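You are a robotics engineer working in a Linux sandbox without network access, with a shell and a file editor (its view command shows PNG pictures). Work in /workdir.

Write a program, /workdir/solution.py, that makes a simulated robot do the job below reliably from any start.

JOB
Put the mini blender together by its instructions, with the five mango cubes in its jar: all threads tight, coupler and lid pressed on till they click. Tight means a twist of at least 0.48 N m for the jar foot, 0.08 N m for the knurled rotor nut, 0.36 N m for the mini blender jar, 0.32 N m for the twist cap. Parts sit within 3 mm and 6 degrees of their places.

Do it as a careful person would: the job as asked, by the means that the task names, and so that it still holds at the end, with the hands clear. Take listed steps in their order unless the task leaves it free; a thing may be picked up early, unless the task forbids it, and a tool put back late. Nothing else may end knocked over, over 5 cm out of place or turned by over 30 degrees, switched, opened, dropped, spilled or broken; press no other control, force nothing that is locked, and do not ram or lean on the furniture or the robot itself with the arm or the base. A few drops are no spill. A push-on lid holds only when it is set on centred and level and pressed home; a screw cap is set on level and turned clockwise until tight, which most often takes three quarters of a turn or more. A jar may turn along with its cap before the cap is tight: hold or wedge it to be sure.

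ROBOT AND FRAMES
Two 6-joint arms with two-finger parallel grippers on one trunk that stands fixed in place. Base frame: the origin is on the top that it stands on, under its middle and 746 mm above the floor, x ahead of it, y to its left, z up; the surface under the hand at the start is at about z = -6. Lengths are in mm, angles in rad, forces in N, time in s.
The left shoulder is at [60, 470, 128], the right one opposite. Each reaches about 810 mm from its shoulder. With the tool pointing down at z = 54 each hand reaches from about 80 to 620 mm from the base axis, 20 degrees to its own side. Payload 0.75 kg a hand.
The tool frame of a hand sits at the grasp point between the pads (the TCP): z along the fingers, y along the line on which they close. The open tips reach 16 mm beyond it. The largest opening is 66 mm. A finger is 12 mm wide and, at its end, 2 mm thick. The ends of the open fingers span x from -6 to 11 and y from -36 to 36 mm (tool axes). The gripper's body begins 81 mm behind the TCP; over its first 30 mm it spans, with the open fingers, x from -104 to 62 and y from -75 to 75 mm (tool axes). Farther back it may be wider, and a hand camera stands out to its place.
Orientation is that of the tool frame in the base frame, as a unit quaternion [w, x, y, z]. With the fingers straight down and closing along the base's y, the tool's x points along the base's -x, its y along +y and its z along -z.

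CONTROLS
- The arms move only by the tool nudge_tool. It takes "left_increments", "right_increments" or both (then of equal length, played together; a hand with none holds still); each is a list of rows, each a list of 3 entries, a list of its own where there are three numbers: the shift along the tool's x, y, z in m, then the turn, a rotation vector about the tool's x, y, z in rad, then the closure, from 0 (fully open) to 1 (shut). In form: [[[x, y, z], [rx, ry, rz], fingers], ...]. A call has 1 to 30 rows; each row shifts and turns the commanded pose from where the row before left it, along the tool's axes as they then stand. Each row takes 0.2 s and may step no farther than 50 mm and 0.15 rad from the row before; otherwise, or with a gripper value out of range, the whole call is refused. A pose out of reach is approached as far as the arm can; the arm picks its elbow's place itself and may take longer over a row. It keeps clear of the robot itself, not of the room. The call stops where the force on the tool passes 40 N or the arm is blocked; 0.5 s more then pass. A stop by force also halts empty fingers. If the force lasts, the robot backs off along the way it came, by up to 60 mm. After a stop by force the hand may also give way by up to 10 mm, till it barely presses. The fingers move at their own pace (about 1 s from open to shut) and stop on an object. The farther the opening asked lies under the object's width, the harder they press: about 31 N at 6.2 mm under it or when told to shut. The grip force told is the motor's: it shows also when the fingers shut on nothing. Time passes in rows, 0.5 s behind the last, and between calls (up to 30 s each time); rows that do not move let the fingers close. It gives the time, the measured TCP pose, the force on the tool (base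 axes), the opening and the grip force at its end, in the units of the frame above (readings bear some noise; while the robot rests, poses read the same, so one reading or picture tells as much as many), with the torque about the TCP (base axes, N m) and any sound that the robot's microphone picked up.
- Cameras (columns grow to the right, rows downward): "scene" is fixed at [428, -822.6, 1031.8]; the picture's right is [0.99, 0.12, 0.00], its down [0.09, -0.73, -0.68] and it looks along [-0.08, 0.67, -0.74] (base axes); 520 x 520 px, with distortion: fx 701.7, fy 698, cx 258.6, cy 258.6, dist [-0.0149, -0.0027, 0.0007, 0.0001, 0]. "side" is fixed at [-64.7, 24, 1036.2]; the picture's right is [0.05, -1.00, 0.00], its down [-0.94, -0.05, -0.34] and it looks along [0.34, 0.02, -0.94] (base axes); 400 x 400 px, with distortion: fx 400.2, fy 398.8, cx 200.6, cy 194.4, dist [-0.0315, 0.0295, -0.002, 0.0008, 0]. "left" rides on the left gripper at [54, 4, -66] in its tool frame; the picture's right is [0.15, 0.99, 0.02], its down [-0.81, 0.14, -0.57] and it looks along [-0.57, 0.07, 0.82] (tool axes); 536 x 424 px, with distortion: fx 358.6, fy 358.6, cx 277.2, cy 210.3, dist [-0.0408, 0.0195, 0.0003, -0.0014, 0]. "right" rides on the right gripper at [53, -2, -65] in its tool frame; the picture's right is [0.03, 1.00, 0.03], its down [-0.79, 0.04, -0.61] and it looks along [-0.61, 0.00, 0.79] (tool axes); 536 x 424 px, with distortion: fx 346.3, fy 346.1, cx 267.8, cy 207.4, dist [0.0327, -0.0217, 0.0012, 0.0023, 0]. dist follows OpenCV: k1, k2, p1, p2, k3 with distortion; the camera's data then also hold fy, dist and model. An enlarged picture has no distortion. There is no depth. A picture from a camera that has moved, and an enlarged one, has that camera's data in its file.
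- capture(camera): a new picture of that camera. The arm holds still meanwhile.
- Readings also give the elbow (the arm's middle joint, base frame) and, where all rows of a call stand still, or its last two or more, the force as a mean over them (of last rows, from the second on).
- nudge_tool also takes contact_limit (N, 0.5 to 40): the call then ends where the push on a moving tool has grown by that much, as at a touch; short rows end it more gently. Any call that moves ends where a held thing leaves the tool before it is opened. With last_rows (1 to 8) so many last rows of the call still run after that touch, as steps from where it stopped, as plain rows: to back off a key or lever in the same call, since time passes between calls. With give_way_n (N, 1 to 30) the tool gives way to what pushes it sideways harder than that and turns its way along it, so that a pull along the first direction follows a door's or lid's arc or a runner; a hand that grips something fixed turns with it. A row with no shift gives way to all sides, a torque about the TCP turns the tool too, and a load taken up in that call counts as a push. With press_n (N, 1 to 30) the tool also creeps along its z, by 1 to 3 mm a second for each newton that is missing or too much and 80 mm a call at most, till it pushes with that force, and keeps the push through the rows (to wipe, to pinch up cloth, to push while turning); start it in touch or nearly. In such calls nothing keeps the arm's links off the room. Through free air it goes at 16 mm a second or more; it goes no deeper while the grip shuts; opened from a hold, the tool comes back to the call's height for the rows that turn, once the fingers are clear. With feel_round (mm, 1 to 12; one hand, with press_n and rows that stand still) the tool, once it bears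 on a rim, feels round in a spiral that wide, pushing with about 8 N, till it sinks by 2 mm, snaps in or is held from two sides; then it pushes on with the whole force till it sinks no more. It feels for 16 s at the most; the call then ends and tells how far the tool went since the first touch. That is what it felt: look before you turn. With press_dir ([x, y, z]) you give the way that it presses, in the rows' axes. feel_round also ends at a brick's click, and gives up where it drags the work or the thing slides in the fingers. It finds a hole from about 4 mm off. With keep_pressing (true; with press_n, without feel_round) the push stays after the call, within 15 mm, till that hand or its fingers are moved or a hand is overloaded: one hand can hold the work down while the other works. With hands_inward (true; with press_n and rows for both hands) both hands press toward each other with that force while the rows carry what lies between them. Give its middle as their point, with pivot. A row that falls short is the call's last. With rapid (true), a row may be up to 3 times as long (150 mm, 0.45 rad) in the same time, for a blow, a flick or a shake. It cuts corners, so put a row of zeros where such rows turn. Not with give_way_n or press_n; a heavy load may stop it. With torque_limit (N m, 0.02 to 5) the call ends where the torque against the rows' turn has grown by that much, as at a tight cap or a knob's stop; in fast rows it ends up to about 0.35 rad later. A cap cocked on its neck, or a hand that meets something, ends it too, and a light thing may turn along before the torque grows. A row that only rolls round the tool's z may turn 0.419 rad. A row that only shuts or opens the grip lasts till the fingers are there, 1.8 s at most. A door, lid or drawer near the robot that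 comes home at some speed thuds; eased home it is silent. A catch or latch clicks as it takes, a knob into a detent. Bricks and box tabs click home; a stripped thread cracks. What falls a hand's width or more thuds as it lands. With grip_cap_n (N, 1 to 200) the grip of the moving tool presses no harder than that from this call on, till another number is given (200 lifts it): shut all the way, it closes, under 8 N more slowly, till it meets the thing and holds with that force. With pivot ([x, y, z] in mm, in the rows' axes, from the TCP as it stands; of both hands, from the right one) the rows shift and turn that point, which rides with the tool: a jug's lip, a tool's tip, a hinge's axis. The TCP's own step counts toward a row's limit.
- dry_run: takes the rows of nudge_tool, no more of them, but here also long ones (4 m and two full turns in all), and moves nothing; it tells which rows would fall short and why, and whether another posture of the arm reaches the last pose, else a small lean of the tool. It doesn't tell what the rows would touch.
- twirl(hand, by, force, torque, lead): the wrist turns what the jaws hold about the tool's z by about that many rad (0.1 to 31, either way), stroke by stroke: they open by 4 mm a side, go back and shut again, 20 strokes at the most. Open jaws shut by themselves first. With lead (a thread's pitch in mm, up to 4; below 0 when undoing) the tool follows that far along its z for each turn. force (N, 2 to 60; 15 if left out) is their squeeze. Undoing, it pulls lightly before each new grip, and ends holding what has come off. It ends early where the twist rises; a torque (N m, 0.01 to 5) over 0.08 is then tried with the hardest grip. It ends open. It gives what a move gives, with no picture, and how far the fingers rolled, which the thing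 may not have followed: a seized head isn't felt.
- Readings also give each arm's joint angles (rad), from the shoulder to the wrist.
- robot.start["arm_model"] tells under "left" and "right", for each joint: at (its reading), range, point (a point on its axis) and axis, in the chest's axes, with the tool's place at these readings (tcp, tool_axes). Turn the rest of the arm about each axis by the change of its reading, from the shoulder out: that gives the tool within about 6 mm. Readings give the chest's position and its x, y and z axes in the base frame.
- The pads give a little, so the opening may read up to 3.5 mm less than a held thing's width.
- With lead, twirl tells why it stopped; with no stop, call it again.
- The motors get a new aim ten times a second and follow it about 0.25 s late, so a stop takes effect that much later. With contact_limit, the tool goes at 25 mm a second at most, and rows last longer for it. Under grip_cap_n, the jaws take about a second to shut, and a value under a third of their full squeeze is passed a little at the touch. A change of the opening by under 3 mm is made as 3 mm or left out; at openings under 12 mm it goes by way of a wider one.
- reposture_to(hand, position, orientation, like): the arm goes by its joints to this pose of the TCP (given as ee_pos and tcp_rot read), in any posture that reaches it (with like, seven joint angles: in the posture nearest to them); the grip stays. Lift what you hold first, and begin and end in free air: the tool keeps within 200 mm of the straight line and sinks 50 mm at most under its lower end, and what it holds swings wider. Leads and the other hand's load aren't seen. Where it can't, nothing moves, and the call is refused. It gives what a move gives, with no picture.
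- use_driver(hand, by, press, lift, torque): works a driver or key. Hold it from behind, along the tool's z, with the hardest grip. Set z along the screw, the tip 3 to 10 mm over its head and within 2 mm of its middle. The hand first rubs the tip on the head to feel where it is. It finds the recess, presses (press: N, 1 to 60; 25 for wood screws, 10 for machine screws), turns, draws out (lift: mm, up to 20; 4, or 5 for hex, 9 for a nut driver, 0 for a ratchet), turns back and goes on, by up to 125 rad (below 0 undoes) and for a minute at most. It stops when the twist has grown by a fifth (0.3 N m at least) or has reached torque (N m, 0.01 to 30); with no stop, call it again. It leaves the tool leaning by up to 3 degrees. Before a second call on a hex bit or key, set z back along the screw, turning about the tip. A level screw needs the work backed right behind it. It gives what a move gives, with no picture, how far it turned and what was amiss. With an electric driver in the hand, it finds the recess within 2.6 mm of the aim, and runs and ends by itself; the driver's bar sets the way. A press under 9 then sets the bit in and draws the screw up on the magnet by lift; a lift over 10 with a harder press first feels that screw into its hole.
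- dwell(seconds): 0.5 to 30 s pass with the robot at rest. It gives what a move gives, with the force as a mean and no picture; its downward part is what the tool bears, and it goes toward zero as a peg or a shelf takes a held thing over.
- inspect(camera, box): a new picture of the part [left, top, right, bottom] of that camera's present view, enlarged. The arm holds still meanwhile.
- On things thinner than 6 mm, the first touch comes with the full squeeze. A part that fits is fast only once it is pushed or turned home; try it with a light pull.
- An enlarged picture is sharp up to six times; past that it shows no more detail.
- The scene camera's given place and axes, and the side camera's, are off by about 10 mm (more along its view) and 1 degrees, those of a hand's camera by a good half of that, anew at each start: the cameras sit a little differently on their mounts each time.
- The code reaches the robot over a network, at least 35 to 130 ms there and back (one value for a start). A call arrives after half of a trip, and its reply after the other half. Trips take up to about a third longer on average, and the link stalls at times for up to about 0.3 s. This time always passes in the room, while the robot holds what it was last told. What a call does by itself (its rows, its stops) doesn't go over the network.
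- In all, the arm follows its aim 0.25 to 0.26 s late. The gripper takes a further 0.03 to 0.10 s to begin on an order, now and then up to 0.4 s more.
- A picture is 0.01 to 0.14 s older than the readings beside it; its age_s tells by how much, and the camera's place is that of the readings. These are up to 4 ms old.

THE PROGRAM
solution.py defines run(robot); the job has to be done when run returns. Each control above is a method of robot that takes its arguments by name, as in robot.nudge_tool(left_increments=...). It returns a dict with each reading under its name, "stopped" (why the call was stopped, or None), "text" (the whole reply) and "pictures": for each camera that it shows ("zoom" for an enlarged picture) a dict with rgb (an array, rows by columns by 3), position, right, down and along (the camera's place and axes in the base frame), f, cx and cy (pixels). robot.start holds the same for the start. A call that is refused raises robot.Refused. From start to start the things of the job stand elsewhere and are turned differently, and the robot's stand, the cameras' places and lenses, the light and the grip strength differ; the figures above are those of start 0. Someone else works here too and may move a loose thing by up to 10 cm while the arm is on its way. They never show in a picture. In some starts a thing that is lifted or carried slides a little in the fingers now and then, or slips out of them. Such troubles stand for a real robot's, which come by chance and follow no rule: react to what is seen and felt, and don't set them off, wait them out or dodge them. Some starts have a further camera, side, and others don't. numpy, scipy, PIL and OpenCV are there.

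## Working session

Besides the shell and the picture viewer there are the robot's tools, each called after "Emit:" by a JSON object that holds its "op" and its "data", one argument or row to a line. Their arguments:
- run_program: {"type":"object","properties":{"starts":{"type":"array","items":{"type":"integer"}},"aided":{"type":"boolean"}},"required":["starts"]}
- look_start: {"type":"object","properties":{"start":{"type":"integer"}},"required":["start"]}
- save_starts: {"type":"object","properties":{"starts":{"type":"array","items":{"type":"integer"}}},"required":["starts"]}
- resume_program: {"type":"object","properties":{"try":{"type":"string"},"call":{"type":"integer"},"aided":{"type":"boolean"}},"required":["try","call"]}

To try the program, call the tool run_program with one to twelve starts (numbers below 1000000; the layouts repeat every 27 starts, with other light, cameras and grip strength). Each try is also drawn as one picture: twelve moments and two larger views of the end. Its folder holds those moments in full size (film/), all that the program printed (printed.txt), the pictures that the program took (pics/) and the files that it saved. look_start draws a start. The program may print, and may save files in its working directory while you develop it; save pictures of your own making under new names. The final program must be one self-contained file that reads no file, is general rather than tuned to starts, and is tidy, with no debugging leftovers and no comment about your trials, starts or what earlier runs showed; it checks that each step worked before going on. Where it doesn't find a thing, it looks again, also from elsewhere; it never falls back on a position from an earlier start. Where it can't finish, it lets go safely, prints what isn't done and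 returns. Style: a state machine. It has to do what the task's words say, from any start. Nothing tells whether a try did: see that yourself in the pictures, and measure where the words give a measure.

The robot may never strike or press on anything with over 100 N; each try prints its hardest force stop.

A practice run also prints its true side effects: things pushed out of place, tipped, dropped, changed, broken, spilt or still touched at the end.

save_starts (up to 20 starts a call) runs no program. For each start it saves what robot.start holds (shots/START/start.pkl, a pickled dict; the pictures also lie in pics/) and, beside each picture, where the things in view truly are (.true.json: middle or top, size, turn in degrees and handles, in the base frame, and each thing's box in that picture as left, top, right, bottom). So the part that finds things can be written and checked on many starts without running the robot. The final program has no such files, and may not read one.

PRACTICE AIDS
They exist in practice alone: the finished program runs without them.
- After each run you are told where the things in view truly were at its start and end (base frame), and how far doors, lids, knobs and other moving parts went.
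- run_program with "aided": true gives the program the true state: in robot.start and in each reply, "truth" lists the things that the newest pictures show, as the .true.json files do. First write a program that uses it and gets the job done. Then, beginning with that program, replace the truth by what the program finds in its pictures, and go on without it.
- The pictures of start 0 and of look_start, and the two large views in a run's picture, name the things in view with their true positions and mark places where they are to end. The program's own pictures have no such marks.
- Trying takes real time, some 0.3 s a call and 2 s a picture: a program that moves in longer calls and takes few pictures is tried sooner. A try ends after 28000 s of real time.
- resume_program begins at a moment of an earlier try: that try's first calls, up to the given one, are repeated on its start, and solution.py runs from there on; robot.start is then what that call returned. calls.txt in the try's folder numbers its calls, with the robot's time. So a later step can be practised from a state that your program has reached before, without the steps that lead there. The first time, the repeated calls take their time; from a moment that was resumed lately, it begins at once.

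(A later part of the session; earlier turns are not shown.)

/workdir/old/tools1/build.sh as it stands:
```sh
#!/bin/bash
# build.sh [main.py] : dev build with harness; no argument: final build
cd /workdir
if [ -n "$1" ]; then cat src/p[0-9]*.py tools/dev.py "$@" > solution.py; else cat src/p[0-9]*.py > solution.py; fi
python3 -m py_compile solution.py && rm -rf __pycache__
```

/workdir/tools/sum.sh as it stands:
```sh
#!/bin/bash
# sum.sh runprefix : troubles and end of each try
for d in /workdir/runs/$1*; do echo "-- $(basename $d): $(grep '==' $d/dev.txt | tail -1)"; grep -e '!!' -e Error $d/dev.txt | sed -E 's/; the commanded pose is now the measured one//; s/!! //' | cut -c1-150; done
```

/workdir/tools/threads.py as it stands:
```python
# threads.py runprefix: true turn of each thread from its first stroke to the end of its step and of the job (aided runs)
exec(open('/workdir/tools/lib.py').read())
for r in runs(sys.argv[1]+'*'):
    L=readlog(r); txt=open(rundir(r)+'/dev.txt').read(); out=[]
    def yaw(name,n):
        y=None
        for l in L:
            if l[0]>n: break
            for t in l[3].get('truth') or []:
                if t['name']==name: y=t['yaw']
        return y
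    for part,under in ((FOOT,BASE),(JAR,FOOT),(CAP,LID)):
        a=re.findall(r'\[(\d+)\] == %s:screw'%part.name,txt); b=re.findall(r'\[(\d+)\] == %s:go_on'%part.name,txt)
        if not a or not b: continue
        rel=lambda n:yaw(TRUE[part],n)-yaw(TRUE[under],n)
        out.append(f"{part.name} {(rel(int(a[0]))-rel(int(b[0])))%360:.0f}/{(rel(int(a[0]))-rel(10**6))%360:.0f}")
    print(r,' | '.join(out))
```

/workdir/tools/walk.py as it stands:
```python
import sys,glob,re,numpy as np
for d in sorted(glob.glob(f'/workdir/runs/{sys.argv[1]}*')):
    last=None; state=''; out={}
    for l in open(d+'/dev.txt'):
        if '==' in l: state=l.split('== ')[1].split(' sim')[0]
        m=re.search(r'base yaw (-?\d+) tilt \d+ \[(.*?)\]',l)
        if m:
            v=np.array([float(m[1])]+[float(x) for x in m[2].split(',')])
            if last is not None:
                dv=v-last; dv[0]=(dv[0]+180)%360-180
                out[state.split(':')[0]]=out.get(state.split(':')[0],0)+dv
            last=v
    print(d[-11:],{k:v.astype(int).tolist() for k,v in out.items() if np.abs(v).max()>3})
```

Emit:
{"op": "run_program", "data": {
  "starts": [81,82,85,87,89,90,92,96,98,100,102,105],
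  "aided": true
}}

```text
start 81: the program ran to its end; ended at 2235 s after 1142 calls; force stops 0; side effects: none; picture: runs/059_start81/film.png
truly, at the start (base frame, mm): mini blender base middle [422.0, 70.0, 44.0], turned 29.0 degrees; four-winged rotor middle [278.0, 427.0, 6.0], turned -37.0 degrees; sealing ring middle [397.0, 428.0, 24.0], turned 96.0 degrees; mango cube middle [245.0, -271.0, 17.0], turned 174.0 degrees; mango cube middle [261.0, -228.0, 17.0], turned -22.0 degrees; mango cube middle [324.0, -269.0, 17.0], turned -99.0 degrees; mango cube middle [320.0, -225.0, 17.0], turned 128.0 degrees; mango cube middle [175.0, -216.0, 5.0], turned -157.0 degrees; drive coupler middle [233.0, 281.0, 6.0], turned 69.0 degrees; jar foot middle [385.0, 316.0, 24.0], turned 12.0 degrees; knurled rotor nut middle [267.0, 364.0, 6.0], turned -156.0 degrees; mini blender jar middle [442.0, -147.0, 65.0], turned -53.0 degrees; mini blender lid middle [290.0, -126.0, 14.0], turned -42.0 degrees; twist cap middle [440.0, -245.0, 12.0], turned -26.0 degrees; blender jar tray middle [358.0, -182.0, 1.0], turned -89.0 degrees; small fruit board middle [310.0, -244.0, 2.0], turned 91.0 degrees
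truly, at the end (base frame, mm): mini blender base middle [418.0, 70.0, 44.0], turned 29.0 degrees; four-winged rotor middle [418.0, 69.0, 118.0], turned 34.0 degrees; sealing ring middle [417.0, 71.0, 109.0], turned -108.0 degrees; mango cube middle [419.0, 90.0, 122.0], turned -40.0 degrees; mango cube middle [401.0, 85.0, 140.0], turned 172.0 degrees; mango cube middle [441.0, 62.0, 140.0], turned 89.0 degrees; mango cube middle [435.0, 60.0, 121.0], turned -131.0 degrees; mango cube middle [433.0, 86.0, 138.0], turned -60.0 degrees; drive coupler middle [418.0, 70.0, 90.0], turned 176.0 degrees; jar foot middle [418.0, 70.0, 108.0], turned 118.0 degrees; knurled rotor nut middle [418.0, 70.0, 135.0], turned -42.0 degrees; mini blender jar middle [417.0, 90.0, 178.0], turned 94.0 degrees; mini blender lid middle [418.0, 70.0, 251.0], turned 48.0 degrees; twist cap middle [418.0, 70.0, 271.0], turned 5.0 degrees; green mango bottle middle [403.0, -551.0, 64.0], turned 48.0 degrees; blender parts tray middle [330.0, 363.0, 8.0], turned -84.0 degrees
jar, lower: it does not go in
mango cube, pick: it is not where it was
The blender is together.

start 82: the program ran to its end; ended at 1707 s after 855 calls; force stops 0; side effects: none; picture: runs/059_start82/film.png
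truly, at the start (base frame, mm): mini blender base middle [315.0, 88.0, 43.0], turned 100.0 degrees; four-winged rotor middle [283.0, 394.0, 7.0], turned -156.0 degrees; sealing ring middle [429.0, 392.0, 24.0], turned 77.0 degrees; mango cube middle [279.0, -289.0, 17.0], turned -31.0 degrees; mango cube middle [315.0, 330.0, 9.0], turned 89.0 degrees; mango cube middle [325.0, -282.0, 17.0], turned -90.0 degrees; mango cube middle [280.0, -250.0, 17.0], turned -104.0 degrees; mango cube middle [152.0, -254.0, 5.0], turned 67.0 degrees; drive coupler middle [270.0, 253.0, 7.0], turned 90.0 degrees; jar foot middle [436.0, 268.0, 24.0], turned 10.0 degrees; knurled rotor nut middle [340.0, -232.0, 15.0], turned 108.0 degrees; mini blender jar middle [450.0, -186.0, 63.0], turned 136.0 degrees; mini blender lid middle [294.0, -135.0, 14.0], turned -166.0 degrees; twist cap middle [448.0, -309.0, 12.0], turned 149.0 degrees; blender jar tray middle [366.0, -203.0, 2.0], turned -91.0 degrees; small fruit board middle [320.0, -270.0, 3.0], turned 89.0 degrees
truly, at the end (base frame, mm): mini blender base middle [316.0, 88.0, 43.0], turned 97.0 degrees; four-winged rotor middle [316.0, 88.0, 114.0], turned 88.0 degrees; sealing ring middle [315.0, 88.0, 105.0], turned -111.0 degrees; mango cube middle [331.0, 100.0, 116.0], turned 103.0 degrees; mango cube middle [298.0, 76.0, 117.0], turned 134.0 degrees; mango cube middle [313.0, 110.0, 131.0], turned 1.0 degrees; mango cube middle [334.0, 101.0, 136.0], turned -138.0 degrees; mango cube middle [301.0, 101.0, 115.0], turned -109.0 degrees; drive coupler middle [316.0, 88.0, 87.0], turned 33.0 degrees; jar foot middle [316.0, 88.0, 104.0], turned -154.0 degrees; knurled rotor nut middle [316.0, 88.0, 130.0], turned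 167.0 degrees; mini blender jar middle [328.0, 74.0, 171.0], turned -48.0 degrees; mini blender lid middle [316.0, 88.0, 241.0], turned -91.0 degrees; twist cap middle [316.0, 88.0, 260.0], turned -154.0 degrees; blender parts tray middle [353.0, 338.0, 9.0], turned -91.0 degrees; small fruit board middle [320.0, -271.0, 3.0], turned 89.0 degrees
The blender is together.

start 85: the program ran to its end; ended at 1815 s after 911 calls; force stops 0; side effects: none; picture: runs/059_start85/film.png
truly, at the start (base frame, mm): mini blender base middle [367.0, 54.0, 45.0], turned 142.0 degrees; four-winged rotor middle [276.0, 364.0, 9.0], turned 63.0 degrees; sealing ring middle [425.0, 350.0, 27.0], turned 87.0 degrees; mango cube middle [178.0, -322.0, 20.0], turned 114.0 degrees; mango cube middle [189.0, -271.0, 20.0], turned -19.0 degrees; mango cube middle [291.0, 307.0, 12.0], turned 146.0 degrees; mango cube middle [256.0, -261.0, 20.0], turned -109.0 degrees; mango cube middle [111.0, -240.0, 8.0], turned -8.0 degrees; drive coupler middle [261.0, 248.0, 9.0], turned 179.0 degrees; jar foot middle [414.0, 219.0, 26.0], turned 54.0 degrees; knurled rotor nut middle [255.0, -327.0, 18.0], turned 129.0 degrees; mini blender jar middle [380.0, -181.0, 66.0], turned -38.0 degrees; mini blender lid middle [244.0, -162.0, 17.0], turned -122.0 degrees; twist cap middle [367.0, -327.0, 15.0], turned -75.0 degrees; blender jar tray middle [300.0, -233.0, 5.0], turned -93.0 degrees; small fruit board middle [248.0, -296.0, 6.0], turned 87.0 degrees
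truly, at the end (base frame, mm): mini blender base middle [367.0, 55.0, 45.0], turned 140.0 degrees; four-winged rotor middle [367.0, 55.0, 116.0], turned 72.0 degrees; sealing ring middle [367.0, 55.0, 107.0], turned -112.0 degrees; mango cube middle [389.0, 48.0, 135.0], turned 100.0 degrees; mango cube middle [378.0, 38.0, 120.0], turned 135.0 degrees; mango cube middle [358.0, 71.0, 124.0], turned 11.0 degrees; mango cube middle [377.0, 74.0, 134.0], turned -15.0 degrees; drive coupler middle [367.0, 55.0, 89.0], turned 115.0 degrees; jar foot middle [367.0, 55.0, 106.0], turned -162.0 degrees; knurled rotor nut middle [367.0, 55.0, 132.0], turned 42.0 degrees; mini blender jar middle [357.0, 70.0, 173.0], turned 125.0 degrees; mini blender lid middle [367.0, 55.0, 243.0], turned 149.0 degrees; twist cap middle [367.0, 55.0, 262.0], turned 25.0 degrees; blender parts tray middle [345.0, 300.0, 11.0], turned -97.0 degrees; small fruit board middle [248.0, -296.0, 6.0], turned 87.0 degrees; blender jar tray middle [300.0, -233.0, 5.0], turned -93.0 degrees
mango cube, pick: it is not where it was
The blender is together.

start 87: the program ran to its end; ended at 1803 s after 888 calls; force stops 0; side effects: none; picture: runs/059_start87/film.png
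truly, at the start (base frame, mm): mini blender base middle [320.0, 39.0, 39.0], turned -45.0 degrees; four-winged rotor middle [260.0, 377.0, 4.0], turned -42.0 degrees; sealing ring middle [418.0, 368.0, 23.0], turned -85.0 degrees; mango cube middle [217.0, -328.0, 14.0], turned 137.0 degrees; mango cube middle [223.0, -293.0, 14.0], turned 110.0 degrees; mango cube middle [289.0, -336.0, 14.0], turned 76.0 degrees; mango cube middle [293.0, -275.0, 14.0], turned -15.0 degrees; mango cube middle [353.0, -311.0, 14.0], turned 72.0 degrees; drive coupler middle [240.0, 268.0, 4.0], turned -106.0 degrees; jar foot middle [372.0, 259.0, 21.0], turned -3.0 degrees; knurled rotor nut middle [276.0, 333.0, 4.0], turned 126.0 degrees; mini blender jar middle [389.0, -186.0, 59.0], turned 115.0 degrees; mini blender lid middle [255.0, -165.0, 11.0], turned -62.0 degrees; twist cap middle [401.0, -297.0, 9.0], turned 79.0 degrees; blender jar tray middle [331.0, -236.0, -1.0], turned -88.0 degrees; small fruit board middle [284.0, -302.0, 0.0], turned 92.0 degrees
truly, at the end (base frame, mm): mini blender base middle [317.0, 39.0, 39.0], turned -60.0 degrees; four-winged rotor middle [317.0, 38.0, 108.0], turned -170.0 degrees; sealing ring middle [316.0, 39.0, 100.0], turned 51.0 degrees; mango cube middle [300.0, 28.0, 122.0], turned 103.0 degrees; mango cube middle [327.0, 56.0, 112.0], turned 46.0 degrees; mango cube middle [302.0, 50.0, 113.0], turned 164.0 degrees; mango cube middle [295.0, 44.0, 130.0], turned -2.0 degrees; mango cube middle [332.0, 58.0, 133.0], turned 138.0 degrees; drive coupler middle [317.0, 39.0, 82.0], turned -19.0 degrees; jar foot middle [317.0, 39.0, 99.0], turned 90.0 degrees; knurled rotor nut middle [317.0, 39.0, 123.0], turned 130.0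 degrees; mini blender jar middle [322.0, 21.0, 164.0], turned -74.0 degrees; mini blender lid middle [317.0, 39.0, 232.0], turned -167.0 degrees; twist cap middle [317.0, 39.0, 251.0], turned 36.0 degrees; blender parts tray middle [333.0, 318.0, 7.0], turned -97.0 degrees; small fruit board middle [284.0, -302.0, 0.0], turned 92.0 degrees
The blender is together.

start 89: the program ran to its end; ended at 1850 s after 905 calls; force stops 0; side effects: none; picture: runs/059_start89/film.png
truly, at the start (base frame, mm): mini blender base middle [280.0, -47.0, 45.0], turned 68.0 degrees; four-winged rotor middle [242.0, 362.0, 8.0], turned -85.0 degrees; sealing ring middle [387.0, 307.0, 26.0], turned 75.0 degrees; mango cube middle [99.0, -269.0, 19.0], turned -72.0 degrees; mango cube middle [260.0, 268.0, 11.0], turned 70.0 degrees; mango cube middle [144.0, -341.0, 19.0], turned 83.0 degrees; mango cube middle [151.0, -281.0, 19.0], turned 31.0 degrees; mango cube middle [-18.0, -270.0, 7.0], turned -176.0 degrees; drive coupler middle [202.0, 193.0, 8.0], turned 140.0 degrees; jar foot middle [344.0, 186.0, 26.0], turned 44.0 degrees; knurled rotor nut middle [87.0, -332.0, 16.0], turned -165.0 degrees; mini blender jar middle [287.0, -238.0, 66.0], turned -97.0 degrees; mini blender lid middle [143.0, -181.0, 16.0], turned -35.0 degrees; twist cap middle [253.0, -345.0, 14.0], turned -99.0 degrees; blender jar tray middle [193.0, -262.0, 4.0], turned -102.0 degrees; small fruit board middle [136.0, -313.0, 5.0], turned 78.0 degrees
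truly, at the end (base frame, mm): mini blender base middle [280.0, -49.0, 45.0], turned 67.0 degrees; four-winged rotor middle [279.0, -49.0, 116.0], turned 48.0 degrees; sealing ring middle [279.0, -48.0, 107.0], turned -147.0 degrees; mango cube middle [258.0, -48.0, 118.0], turned -114.0 degrees; mango cube middle [284.0, -66.0, 119.0], turned 35.0 degrees; mango cube middle [300.0, -48.0, 125.0], turned 114.0 degrees; mango cube middle [268.0, -68.0, 134.0], turned -151.0 degrees; mango cube middle [277.0, -27.0, 118.0], turned -164.0 degrees; jar foot middle [280.0, -49.0, 106.0], turned -159.0 degrees; knurled rotor nut middle [280.0, -49.0, 132.0], turned 71.0 degrees; mini blender jar middle [261.0, -52.0, 174.0], turned -171.0 degrees; mini blender lid middle [280.0, -49.0, 245.0], turned 159.0 degrees; twist cap middle [280.0, -49.0, 264.0], turned 45.0 degrees; blender parts tray middle [305.0, 264.0, 11.0], turned -102.0 degrees; blender jar tray middle [193.0, -262.0, 4.0], turned -102.0 degrees; small fruit board middle [136.0, -313.0, 5.0], turned 78.0 degrees
mango cube, pick: it is not where it was
The blender is together.

start 90: the program ran to its end; ended at 1882 s after 971 calls; force stops 0; side effects: none; picture: runs/059_start90/film.png
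truly, at the start (base frame, mm): mini blender base middle [342.0, -32.0, 47.0], turned -163.0 degrees; four-winged rotor middle [321.0, 332.0, 11.0], turned -134.0 degrees; sealing ring middle [492.0, 310.0, 30.0], turned 69.0 degrees; mango cube middle [342.0, 277.0, 13.0], turned -44.0 degrees; mango cube middle [238.0, -292.0, 21.0], turned -99.0 degrees; mango cube middle [288.0, -329.0, 21.0], turned -126.0 degrees; mango cube middle [289.0, -283.0, 21.0], turned -54.0 degrees; mango cube middle [340.0, -305.0, 21.0], turned -31.0 degrees; drive coupler middle [276.0, 218.0, 11.0], turned 168.0 degrees; jar foot middle [467.0, 220.0, 28.0], turned -26.0 degrees; knurled rotor nut middle [222.0, -335.0, 19.0], turned -120.0 degrees; mini blender jar middle [418.0, -246.0, 68.0], turned -62.0 degrees; mini blender lid middle [273.0, -202.0, 18.0], turned -177.0 degrees; twist cap middle [389.0, -325.0, 16.0], turned 119.0 degrees; blender jar tray middle [330.0, -262.0, 6.0], turned -98.0 degrees; blender parts tray middle [404.0, 263.0, 13.0], turned -98.0 degrees
truly, at the end (base frame, mm): mini blender base middle [347.0, -43.0, 47.0], turned -176.0 degrees; four-winged rotor middle [347.0, -43.0, 118.0], turned 68.0 degrees; sealing ring middle [346.0, -42.0, 110.0], turned -143.0 degrees; mango cube middle [357.0, -61.0, 123.0], turned -58.0 degrees; mango cube middle [360.0, -25.0, 137.0], turned -120.0 degrees; mango cube middle [330.0, -51.0, 128.0], turned 125.0 degrees; mango cube middle [367.0, -36.0, 121.0], turned -65.0 degrees; mango cube middle [341.0, -22.0, 129.0], turned 4.0 degrees; drive coupler middle [347.0, -43.0, 91.0], turned -23.0 degrees; jar foot middle [347.0, -43.0, 109.0], turned 112.0 degrees; knurled rotor nut middle [347.0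, -43.0, 134.0], turned 120.0 degrees; mini blender jar middle [333.0, -30.0, 176.0], turned 139.0 degrees; mini blender lid middle [347.0, -43.0, 247.0], turned -69.0 degrees; twist cap middle [347.0, -43.0, 266.0], turned -139.0 degrees; small fruit board middle [272.0, -314.0, 7.0], turned 82.0 degrees; blender jar tray middle [330.0, -262.0, 6.0], turned -98.0 degrees
The blender is together.

start 92: the program ran to its end; ended at 2083 s after 1020 calls; force stops 0; side effects: none; picture: runs/059_start92/film.png
truly, at the start (base frame, mm): mini blender base middle [376.0, 7.0, 46.0], turned -118.0 degrees; four-winged rotor middle [280.0, 375.0, 11.0], turned 171.0 degrees; sealing ring middle [435.0, 354.0, 29.0], turned 94.0 degrees; mango cube middle [298.0, -306.0, 21.0], turned -16.0 degrees; mango cube middle [291.0, -267.0, 21.0], turned -113.0 degrees; mango cube middle [343.0, -313.0, 21.0], turned -170.0 degrees; mango cube middle [358.0, -258.0, 21.0], turned -93.0 degrees; mango cube middle [187.0, -239.0, 9.0], turned 138.0 degrees; drive coupler middle [260.0, 211.0, 11.0], turned -175.0 degrees; jar foot middle [429.0, 235.0, 28.0], turned 21.0 degrees; knurled rotor nut middle [324.0, 284.0, 11.0], turned -171.0 degrees; mini blender jar middle [470.0, -173.0, 66.0], turned 111.0 degrees; mini blender lid middle [300.0, -180.0, 18.0], turned -98.0 degrees; twist cap middle [489.0, -271.0, 16.0], turned -45.0 degrees; blender jar tray middle [382.0, -220.0, 6.0], turned -81.0 degrees; small fruit board middle [342.0, -287.0, 7.0], turned 96.0 degrees
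truly, at the end (base frame, mm): mini blender base middle [355.0, 6.0, 46.0], turned -141.0 degrees; four-winged rotor middle [354.0, 6.0, 115.0], turned -132.0 degrees; sealing ring middle [355.0, 7.0, 107.0], turned -123.0 degrees; mango cube middle [351.0, 27.0, 117.0], turned 26.0 degrees; mango cube middle [373.0, 26.0, 152.0], turned -130.0 degrees; mango cube middle [353.0, 27.0, 136.0], turned -162.0 degrees; mango cube middle [375.0, 14.0, 134.0], turned -163.0 degrees; mango cube middle [374.0, 3.0, 118.0], turned 69.0 degrees; drive coupler middle [355.0, 6.0, 89.0], turned -59.0 degrees; jar foot middle [355.0, 6.0, 106.0], turned 139.0 degrees; knurled rotor nut middle [355.0, 6.0, 131.0], turned -18.0 degrees; mini blender jar middle [351.0, -11.0, 171.0], turned -103.0 degrees; mini blender lid middle [355.0, 6.0, 240.0], turned 167.0 degrees; twist cap middle [355.0, 6.0, 258.0], turned 32.0 degrees; small fruit board middle [342.0, -287.0, 7.0], turned 96.0 degrees; blender parts tray middle [360.0, 295.0, 13.0], turned -88.0 degrees
The blender is together.

start 96: the program ran to its end; ended at 2062 s after 1073 calls; force stops 0; side effects: none; picture: runs/059_start96/film.png
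truly, at the start (base frame, mm): mini blender base middle [353.0, -34.0, 42.0], turned 81.0 degrees; four-winged rotor middle [266.0, 348.0, 4.0], turned 105.0 degrees; sealing ring middle [416.0, 317.0, 23.0], turned 87.0 degrees; mango cube middle [263.0, 259.0, 7.0], turned 126.0 degrees; mango cube middle [219.0, -306.0, 15.0], turned -61.0 degrees; mango cube middle [270.0, -331.0, 15.0], turned 28.0 degrees; mango cube middle [277.0, -279.0, 15.0], turned 60.0 degrees; mango cube middle [123.0, -300.0, 3.0], turned 14.0 degrees; drive coupler middle [205.0, 200.0, 4.0], turned -34.0 degrees; jar foot middle [367.0, 229.0, 22.0], turned -151.0 degrees; knurled rotor nut middle [221.0, -356.0, 12.0], turned 54.0 degrees; mini blender jar middle [382.0, -221.0, 63.0], turned -88.0 degrees; mini blender lid middle [260.0, -200.0, 12.0], turned -89.0 degrees; twist cap middle [404.0, -335.0, 10.0], turned -150.0 degrees; blender jar tray middle [313.0, -261.0, -1.0], turned -94.0 degrees; small fruit board middle [269.0, -316.0, 0.0], turned 94.0 degrees
truly, at the end (base frame, mm): mini blender base middle [357.0, -42.0, 42.0], turned 70.0 degrees; four-winged rotor middle [357.0, -43.0, 116.0], turned -71.0 degrees; sealing ring middle [356.0, -42.0, 107.0], turned -114.0 degrees; mango cube middle [378.0, -49.0, 119.0], turned 153.0 degrees; mango cube middle [349.0, -61.0, 125.0], turned -18.0 degrees; mango cube middle [368.0, -24.0, 119.0], turned 49.0 degrees; mango cube middle [367.0, -20.0, 139.0], turned 52.0 degrees; mango cube middle [335.0, -55.0, 141.0], turned 178.0 degrees; drive coupler middle [357.0, -42.0, 88.0], turned 154.0 degrees; jar foot middle [357.0, -42.0, 106.0], turned -105.0 degrees; knurled rotor nut middle [357.0, -42.0, 133.0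], turned 163.0 degrees; mini blender jar middle [349.0, -25.0, 176.0], turned 114.0 degrees; mini blender lid middle [357.0, -42.0, 249.0], turned 22.0 degrees; twist cap middle [357.0, -42.0, 269.0], turned -147.0 degrees; small fruit board middle [269.0, -316.0, 0.0], turned 94.0 degrees; blender parts tray middle [327.0, 277.0, 7.0], turned -102.0 degrees
jar foot, place: stopped in row 1 (left hand): the held thing left the tool; the commanded pose is now the measured one
mango cube, fill: stopped in row 5 (right hand): the held thing left the tool; the commanded pose is now the measured one
The blender is together.

start 98: the program ran to its end; ended at 1714 s after 842 calls; force stops 0; side effects: none; picture: runs/059_start98/film.png
truly, at the start (base frame, mm): mini blender base middle [355.0, 78.0, 39.0], turned 76.0 degrees; four-winged rotor middle [254.0, 406.0, 3.0], turned -76.0 degrees; sealing ring middle [401.0, 427.0, 23.0], turned -83.0 degrees; mango cube middle [304.0, -283.0, 13.0], turned -107.0 degrees; mango cube middle [276.0, -246.0, 13.0], turned 49.0 degrees; mango cube middle [284.0, 336.0, 6.0], turned -73.0 degrees; mango cube middle [349.0, -272.0, 13.0], turned 37.0 degrees; mango cube middle [214.0, -263.0, 2.0], turned 136.0 degrees; drive coupler middle [249.0, 283.0, 3.0], turned 43.0 degrees; jar foot middle [403.0, 316.0, 20.0], turned -85.0 degrees; knurled rotor nut middle [352.0, -213.0, 11.0], turned 145.0 degrees; mini blender jar middle [471.0, -127.0, 60.0], turned -28.0 degrees; mini blender lid middle [314.0, -122.0, 11.0], turned -47.0 degrees; twist cap middle [490.0, -243.0, 9.0], turned -81.0 degrees; small fruit board middle [349.0, -247.0, -1.0], turned 97.0 degrees; blender jar tray middle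 [387.0, -180.0, -1.0], turned -83.0 degrees
truly, at the end (base frame, mm): mini blender base middle [342.0, 76.0, 39.0], turned 59.0 degrees; four-winged rotor middle [342.0, 76.0, 110.0], turned -160.0 degrees; sealing ring middle [341.0, 77.0, 101.0], turned 62.0 degrees; mango cube middle [327.0, 91.0, 132.0], turned -75.0 degrees; mango cube middle [352.0, 94.0, 130.0], turned -30.0 degrees; mango cube middle [335.0, 57.0, 113.0], turned 0.0 degrees; mango cube middle [363.0, 95.0, 149.0], turned 44.0 degrees; mango cube middle [358.0, 64.0, 111.0], turned 151.0 degrees; drive coupler middle [342.0, 76.0, 83.0], turned 133.0 degrees; jar foot middle [342.0, 76.0, 100.0], turned 22.0 degrees; knurled rotor nut middle [342.0, 76.0, 126.0], turned 165.0 degrees; mini blender jar middle [335.0, 93.0, 167.0], turned 113.0 degrees; mini blender lid middle [342.0, 76.0, 237.0], turned -122.0 degrees; twist cap middle [342.0, 76.0, 256.0], turned -150.0 degrees; ripe mango bottle middle [315.0, -570.0, 62.0], turned -29.0 degrees; blender parts tray middle [330.0, 357.0, 6.0], turned -83.0 degrees
The blender is together.

start 100: the program ran to its end; ended at 2848 s after 1303 calls; force stops 0; side effects: none; picture: runs/059_start100/film.png
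truly, at the start (base frame, mm): mini blender base middle [393.0, 46.0, 47.0], turned 123.0 degrees; four-winged rotor middle [336.0, 414.0, 11.0], turned 150.0 degrees; sealing ring middle [460.0, 376.0, 29.0], turned -96.0 degrees; mango cube middle [239.0, -301.0, 22.0], turned 112.0 degrees; mango cube middle [250.0, -258.0, 22.0], turned -62.0 degrees; mango cube middle [297.0, -300.0, 22.0], turned -113.0 degrees; mango cube middle [298.0, -265.0, 22.0], turned 91.0 degrees; mango cube middle [163.0, -280.0, 10.0], turned -149.0 degrees; drive coupler middle [295.0, 253.0, 11.0], turned -41.0 degrees; jar foot middle [444.0, 249.0, 28.0], turned 98.0 degrees; knurled rotor nut middle [313.0, 317.0, 12.0], turned 168.0 degrees; mini blender jar middle [411.0, -195.0, 68.0], turned 116.0 degrees; mini blender lid middle [299.0, -146.0, 19.0], turned -135.0 degrees; twist cap middle [409.0, -309.0, 17.0], turned 5.0 degrees; blender jar tray middle [352.0, -226.0, 7.0], turned -100.0 degrees; small fruit board middle [293.0, -277.0, 8.0], turned 80.0 degrees
truly, at the end (base frame, mm): mini blender base middle [393.0, 46.0, 47.0], turned 122.0 degrees; four-winged rotor middle [393.0, 46.0, 118.0], turned -111.0 degrees; sealing ring middle [461.0, 166.0, 9.0], turned -53.0 degrees; mango cube middle [239.0, -301.0, 22.0], turned 112.0 degrees; mango cube middle [250.0, -258.0, 22.0], turned -62.0 degrees; mango cube middle [297.0, -300.0, 22.0], turned -113.0 degrees; mango cube middle [298.0, -265.0, 22.0], turned 91.0 degrees; mango cube middle [163.0, -280.0, 10.0], turned -149.0 degrees; drive coupler middle [393.0, 46.0, 91.0], turned 69.0 degrees; jar foot middle [393.0, 46.0, 108.0], turned -142.0 degrees; knurled rotor nut middle [393.0, 46.0, 134.0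], turned -157.0 degrees; mini blender jar middle [411.0, -195.0, 68.0], turned 116.0 degrees; mini blender lid middle [299.0, -146.0, 19.0], turned -135.0 degrees; twist cap middle [409.0, -309.0, 17.0], turned 5.0 degrees; blender parts tray middle [383.0, 332.0, 13.0], turned -98.0 degrees; small fruit board middle [293.0, -277.0, 8.0], turned 80.0 degrees
sealing ring, place: stopped in row 6 (left hand): the held thing left the tool; the commanded pose is now the measured one
sealing ring, find: it is not to be found
sealing ring, find: it is not to be found
sealing ring, find: it is not to be found
sealing ring, find: it is not to be found
sealing ring, find: it is not to be found
sealing ring, find: it is not to be found
sealing ring, find: it is not to be found
sealing ring, find: it is not to be found
sealing ring, find: it is not to be found
Not done: sealing ring, jar, mango cube, mango cube, mango cube, mango cube, mango cube, lid, twist cap

start 102: the program ran to its end; ended at 2257 s after 1213 calls; force stops 0; side effects: none; picture: runs/059_start102/film.png
truly, at the start (base frame, mm): mini blender base middle [412.0, 37.0, 45.0], turned 66.0 degrees; four-winged rotor middle [284.0, 425.0, 9.0], turned -120.0 degrees; sealing ring middle [450.0, 387.0, 28.0], turned 84.0 degrees; mango cube middle [291.0, 345.0, 11.0], turned -114.0 degrees; mango cube middle [350.0, -279.0, 19.0], turned -34.0 degrees; mango cube middle [323.0, -222.0, 19.0], turned 9.0 degrees; mango cube middle [303.0, -259.0, 19.0], turned -173.0 degrees; mango cube middle [190.0, -234.0, 7.0], turned 23.0 degrees; drive coupler middle [261.0, 252.0, 8.0], turned -166.0 degrees; jar foot middle [447.0, 269.0, 26.0], turned -29.0 degrees; knurled rotor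 nut middle [357.0, -234.0, 16.0], turned -7.0 degrees; mini blender jar middle [464.0, -137.0, 65.0], turned 99.0 degrees; mini blender lid middle [302.0, -134.0, 16.0], turned -126.0 degrees; twist cap middle [443.0, -275.0, 14.0], turned -7.0 degrees; blender jar tray middle [367.0, -191.0, 3.0], turned -89.0 degrees; small fruit board middle [319.0, -253.0, 4.0], turned -91.0 degrees
truly, at the end (base frame, mm): mini blender base middle [385.0, 38.0, 45.0], turned 30.0 degrees; four-winged rotor middle [385.0, 38.0, 116.0], turned -149.0 degrees; sealing ring middle [385.0, 38.0, 107.0], turned -153.0 degrees; mango cube middle [393.0, 18.0, 121.0], turned -156.0 degrees; mango cube middle [402.0, 61.0, 154.0], turned -34.0 degrees; mango cube middle [404.0, 38.0, 129.0], turned -101.0 degrees; mango cube middle [388.0, 57.0, 117.0], turned -158.0 degrees; mango cube middle [392.0, 58.0, 137.0], turned 58.0 degrees; drive coupler middle [385.0, 38.0, 89.0], turned -82.0 degrees; jar foot middle [385.0, 38.0, 106.0], turned 50.0 degrees; knurled rotor nut middle [385.0, 38.0, 132.0], turned -149.0 degrees; mini blender jar middle [372.0, 24.0, 173.0], turned -134.0 degrees; mini blender lid middle [385.0, 38.0, 243.0], turned 159.0 degrees; twist cap middle [385.0, 38.0, 263.0], turned 11.0 degrees; ripe mango bottle middle [280.0, -588.0, 68.0], turned -94.0 degrees; blender parts tray middle [367.0, 336.0, 11.0], turned -96.0 degrees
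lid, lower: it does not go in
The blender is together.

start 105: the program ran to its end; ended at 1971 s after 931 calls; force stops 0; side effects: none; picture: runs/059_start105/film.png
truly, at the start (base frame, mm): mini blender base middle [356.0, 20.0, 47.0], turned 53.0 degrees; four-winged rotor middle [268.0, 392.0, 10.0], turned -107.0 degrees; sealing ring middle [427.0, 373.0, 29.0], turned 84.0 degrees; mango cube middle [273.0, -300.0, 20.0], turned 92.0 degrees; mango cube middle [272.0, 300.0, 13.0], turned -132.0 degrees; mango cube middle [320.0, -320.0, 20.0], turned 114.0 degrees; mango cube middle [315.0, -264.0, 20.0], turned -151.0 degrees; mango cube middle [165.0, -270.0, 9.0], turned 180.0 degrees; drive coupler middle [263.0, 223.0, 10.0], turned -163.0 degrees; jar foot middle [432.0, 263.0, 28.0], turned -129.0 degrees; knurled rotor nut middle [283.0, -251.0, 17.0], turned 131.0 degrees; mini blender jar middle [428.0, -180.0, 68.0], turned -61.0 degrees; mini blender lid middle [286.0, -165.0, 17.0], turned -102.0 degrees; twist cap middle [456.0, -290.0, 15.0], turned -175.0 degrees; small fruit board middle [313.0, -287.0, 5.0], turned 91.0 degrees; blender jar tray middle [358.0, -224.0, 4.0], turned -89.0 degrees
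truly, at the end (base frame, mm): mini blender base middle [355.0, 19.0, 47.0], turned 53.0 degrees; four-winged rotor middle [354.0, 19.0, 120.0], turned -12.0 degrees; sealing ring middle [355.0, 19.0, 111.0], turned -120.0 degrees; mango cube middle [349.0, 40.0, 130.0], turned -159.0 degrees; mango cube middle [345.0, 1.0, 125.0], turned 6.0 degrees; mango cube middle [369.0, 36.0, 146.0], turned 133.0 degrees; mango cube middle [375.0, 13.0, 137.0], turned -113.0 degrees; mango cube middle [371.0, 32.0, 123.0], turned 146.0 degrees; drive coupler middle [355.0, 19.0, 93.0], turned -46.0 degrees; jar foot middle [355.0, 19.0, 111.0], turned -25.0 degrees; knurled rotor nut middle [355.0, 19.0, 137.0], turned 139.0 degrees; mini blender jar middle [347.0, 37.0, 180.0], turned 115.0 degrees; mini blender lid middle [355.0, 19.0, 252.0], turned 168.0 degrees; twist cap middle [355.0, 19.0, 272.0], turned -154.0 degrees; blender parts tray middle [347.0, 317.0, 12.0], turned -91.0 degrees; small fruit board middle [313.0, -287.0, 5.0], turned 91.0 degrees
mango cube, pick: it is not where it was
The blender is together.
```

```bash
cd /workdir; tools/sum.sh 059; python3 tools/walk.py 059; python3 tools/threads.py 059
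```

```text
-- 059_start100: [1301] == sealing ring:finish sim 2837s real 3072s cpu 427s
[654] sealing ring, place: stopped in row 6 (left hand): the held thing left the tool
[731] sealing ring, find: it is not to be found
[803] sealing ring, find: it is not to be found
[874] sealing ring, find: it is not to be found
[945] sealing ring, find: it is not to be found
[1017] sealing ring, find: it is not to be found
[1087] sealing ring, find: it is not to be found
[1156] sealing ring, find: it is not to be found
[1228] sealing ring, find: it is not to be found
[1301] sealing ring, find: it is not to be found
[1303] Not done: sealing ring, jar, mango cube, mango cube, mango cube, mango cube, mango cube, lid, twist cap
-- 059_start102: [1209] == :finish sim 2234s real 3218s cpu 435s
[1000] lid, lower: it does not go in
[1213] The blender is together.
-- 059_start105: [927] == :finish sim 1950s real 2885s cpu 405s
[639] mango cube, pick: it is not where it was
[931] The blender is together.
-- 059_start81: [1139] == :finish sim 2214s real 3211s cpu 441s
[654] jar, lower: it does not go in
[931] mango cube, pick: it is not where it was
[1142] The blender is together.
-- 059_start82: [852] == :finish sim 1687s real 2522s cpu 363s
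[855] The blender is together.
-- 059_start85: [907] == :finish sim 1794s real 2721s cpu 381s
[663] mango cube, pick: it is not where it was
[911] The blender is together.
-- 059_start87: [885] == :finish sim 1784s real 2649s cpu 360s
[888] The blender is together.
-- 059_start89: [903] == :finish sim 1833s real 2864s cpu 425s
[594] mango cube, pick: it is not where it was
[905] The blender is together.
-- 059_start90: [969] == :finish sim 1864s real 2867s cpu 365s
[971] The blender is together.
-- 059_start92: [1017] == :finish sim 2064s real 2953s cpu 411s
[1020] The blender is together.
-- 059_start96: [1071] == :finish sim 2046s real 2972s cpu 404s
[140] jar foot, place: stopped in row 1 (left hand): the held thing left the tool
[803] mango cube, fill: stopped in row 5 (right hand): the held thing left the tool
[1073] The blender is together.
-- 059_start98: [838] == :finish sim 1695s real 2579s cpu 365s
[842] The blender is together.
59_start100 {}
59_start102 {'jar foot': [-5, -5, -2], 'jar': [-32, -21, 3]}
59_start105 {}
059_start81 {}
059_start82 {}
059_start85 {}
059_start87 {'jar': [-13, -1, 0]}
059_start89 {}
059_start90 {'jar': [-11, 6, -8]}
059_start92 {'jar': [-21, -18, -2]}
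059_start96 {'jar foot': [-5, 3, -4], 'jar': [-5, 1, -3]}
059_start98 {'jar': [-16, -14, -3]}
059_start100 jar foot 90/90
059_start102 jar foot 89/89 | jar 277/277 | twist cap 72/72
059_start105 jar foot 92/92 | jar 275/275 | twist cap 73/73
059_start81 jar foot 91/92 | jar 277/277 | twist cap 72/72
059_start82 jar foot 91/91 | jar 273/273 | twist cap 72/72
059_start85 jar foot 90/90 | jar 275/275 | twist cap 72/72
059_start87 jar foot 91/91 | jar 274/275 | twist cap 72/72
059_start89 jar foot 91/91 | jar 275/276 | twist cap 72/72
059_start90 jar foot 88/88 | jar 275/274 | twist cap 71/71
059_start92 jar foot 90/90 | jar 276/276 | twist cap 71/71
059_start96 jar foot 89/89 | jar 277/277 | twist cap 72/72
059_start98 jar foot 91/91 | jar 277/276 | twist cap 72/72
```

```bash
cd /workdir && wc -l src/* && cat tools/build.sh && ls runs | tail -15
```

```text
    63 src/dev0.py
   107 src/p00_head.py
   364 src/p10_vision.py
   235 src/p20_shapes.py
   235 src/p30_arm.py
   145 src/p40_survey.py
   131 src/p50_room.py
   147 src/p60_finder.py
   155 src/p70_plans.py
   465 src/p80_job.py
  2047 total
#!/bin/bash
# build.sh final | build.sh ["python lines appended to the dev build"]
cd /workdir
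if [ "$1" = final ]; then cat src/p[0-9]*.py | grep -v '^ *#D ' > solution.py
else (cat src/p[0-9]*.py | sed 's/^\( *\)#D /\1/'; cat tools/dev.py; printf '%s\n' "$@") > solution.py; fi
python3 -m py_compile solution.py && rm -rf __pycache__
058_start54
058_start58
058_start64
059_start100
059_start102
059_start105
059_start81
059_start82
059_start85
059_start87
059_start89
059_start90
059_start92
059_start96
059_start98
```

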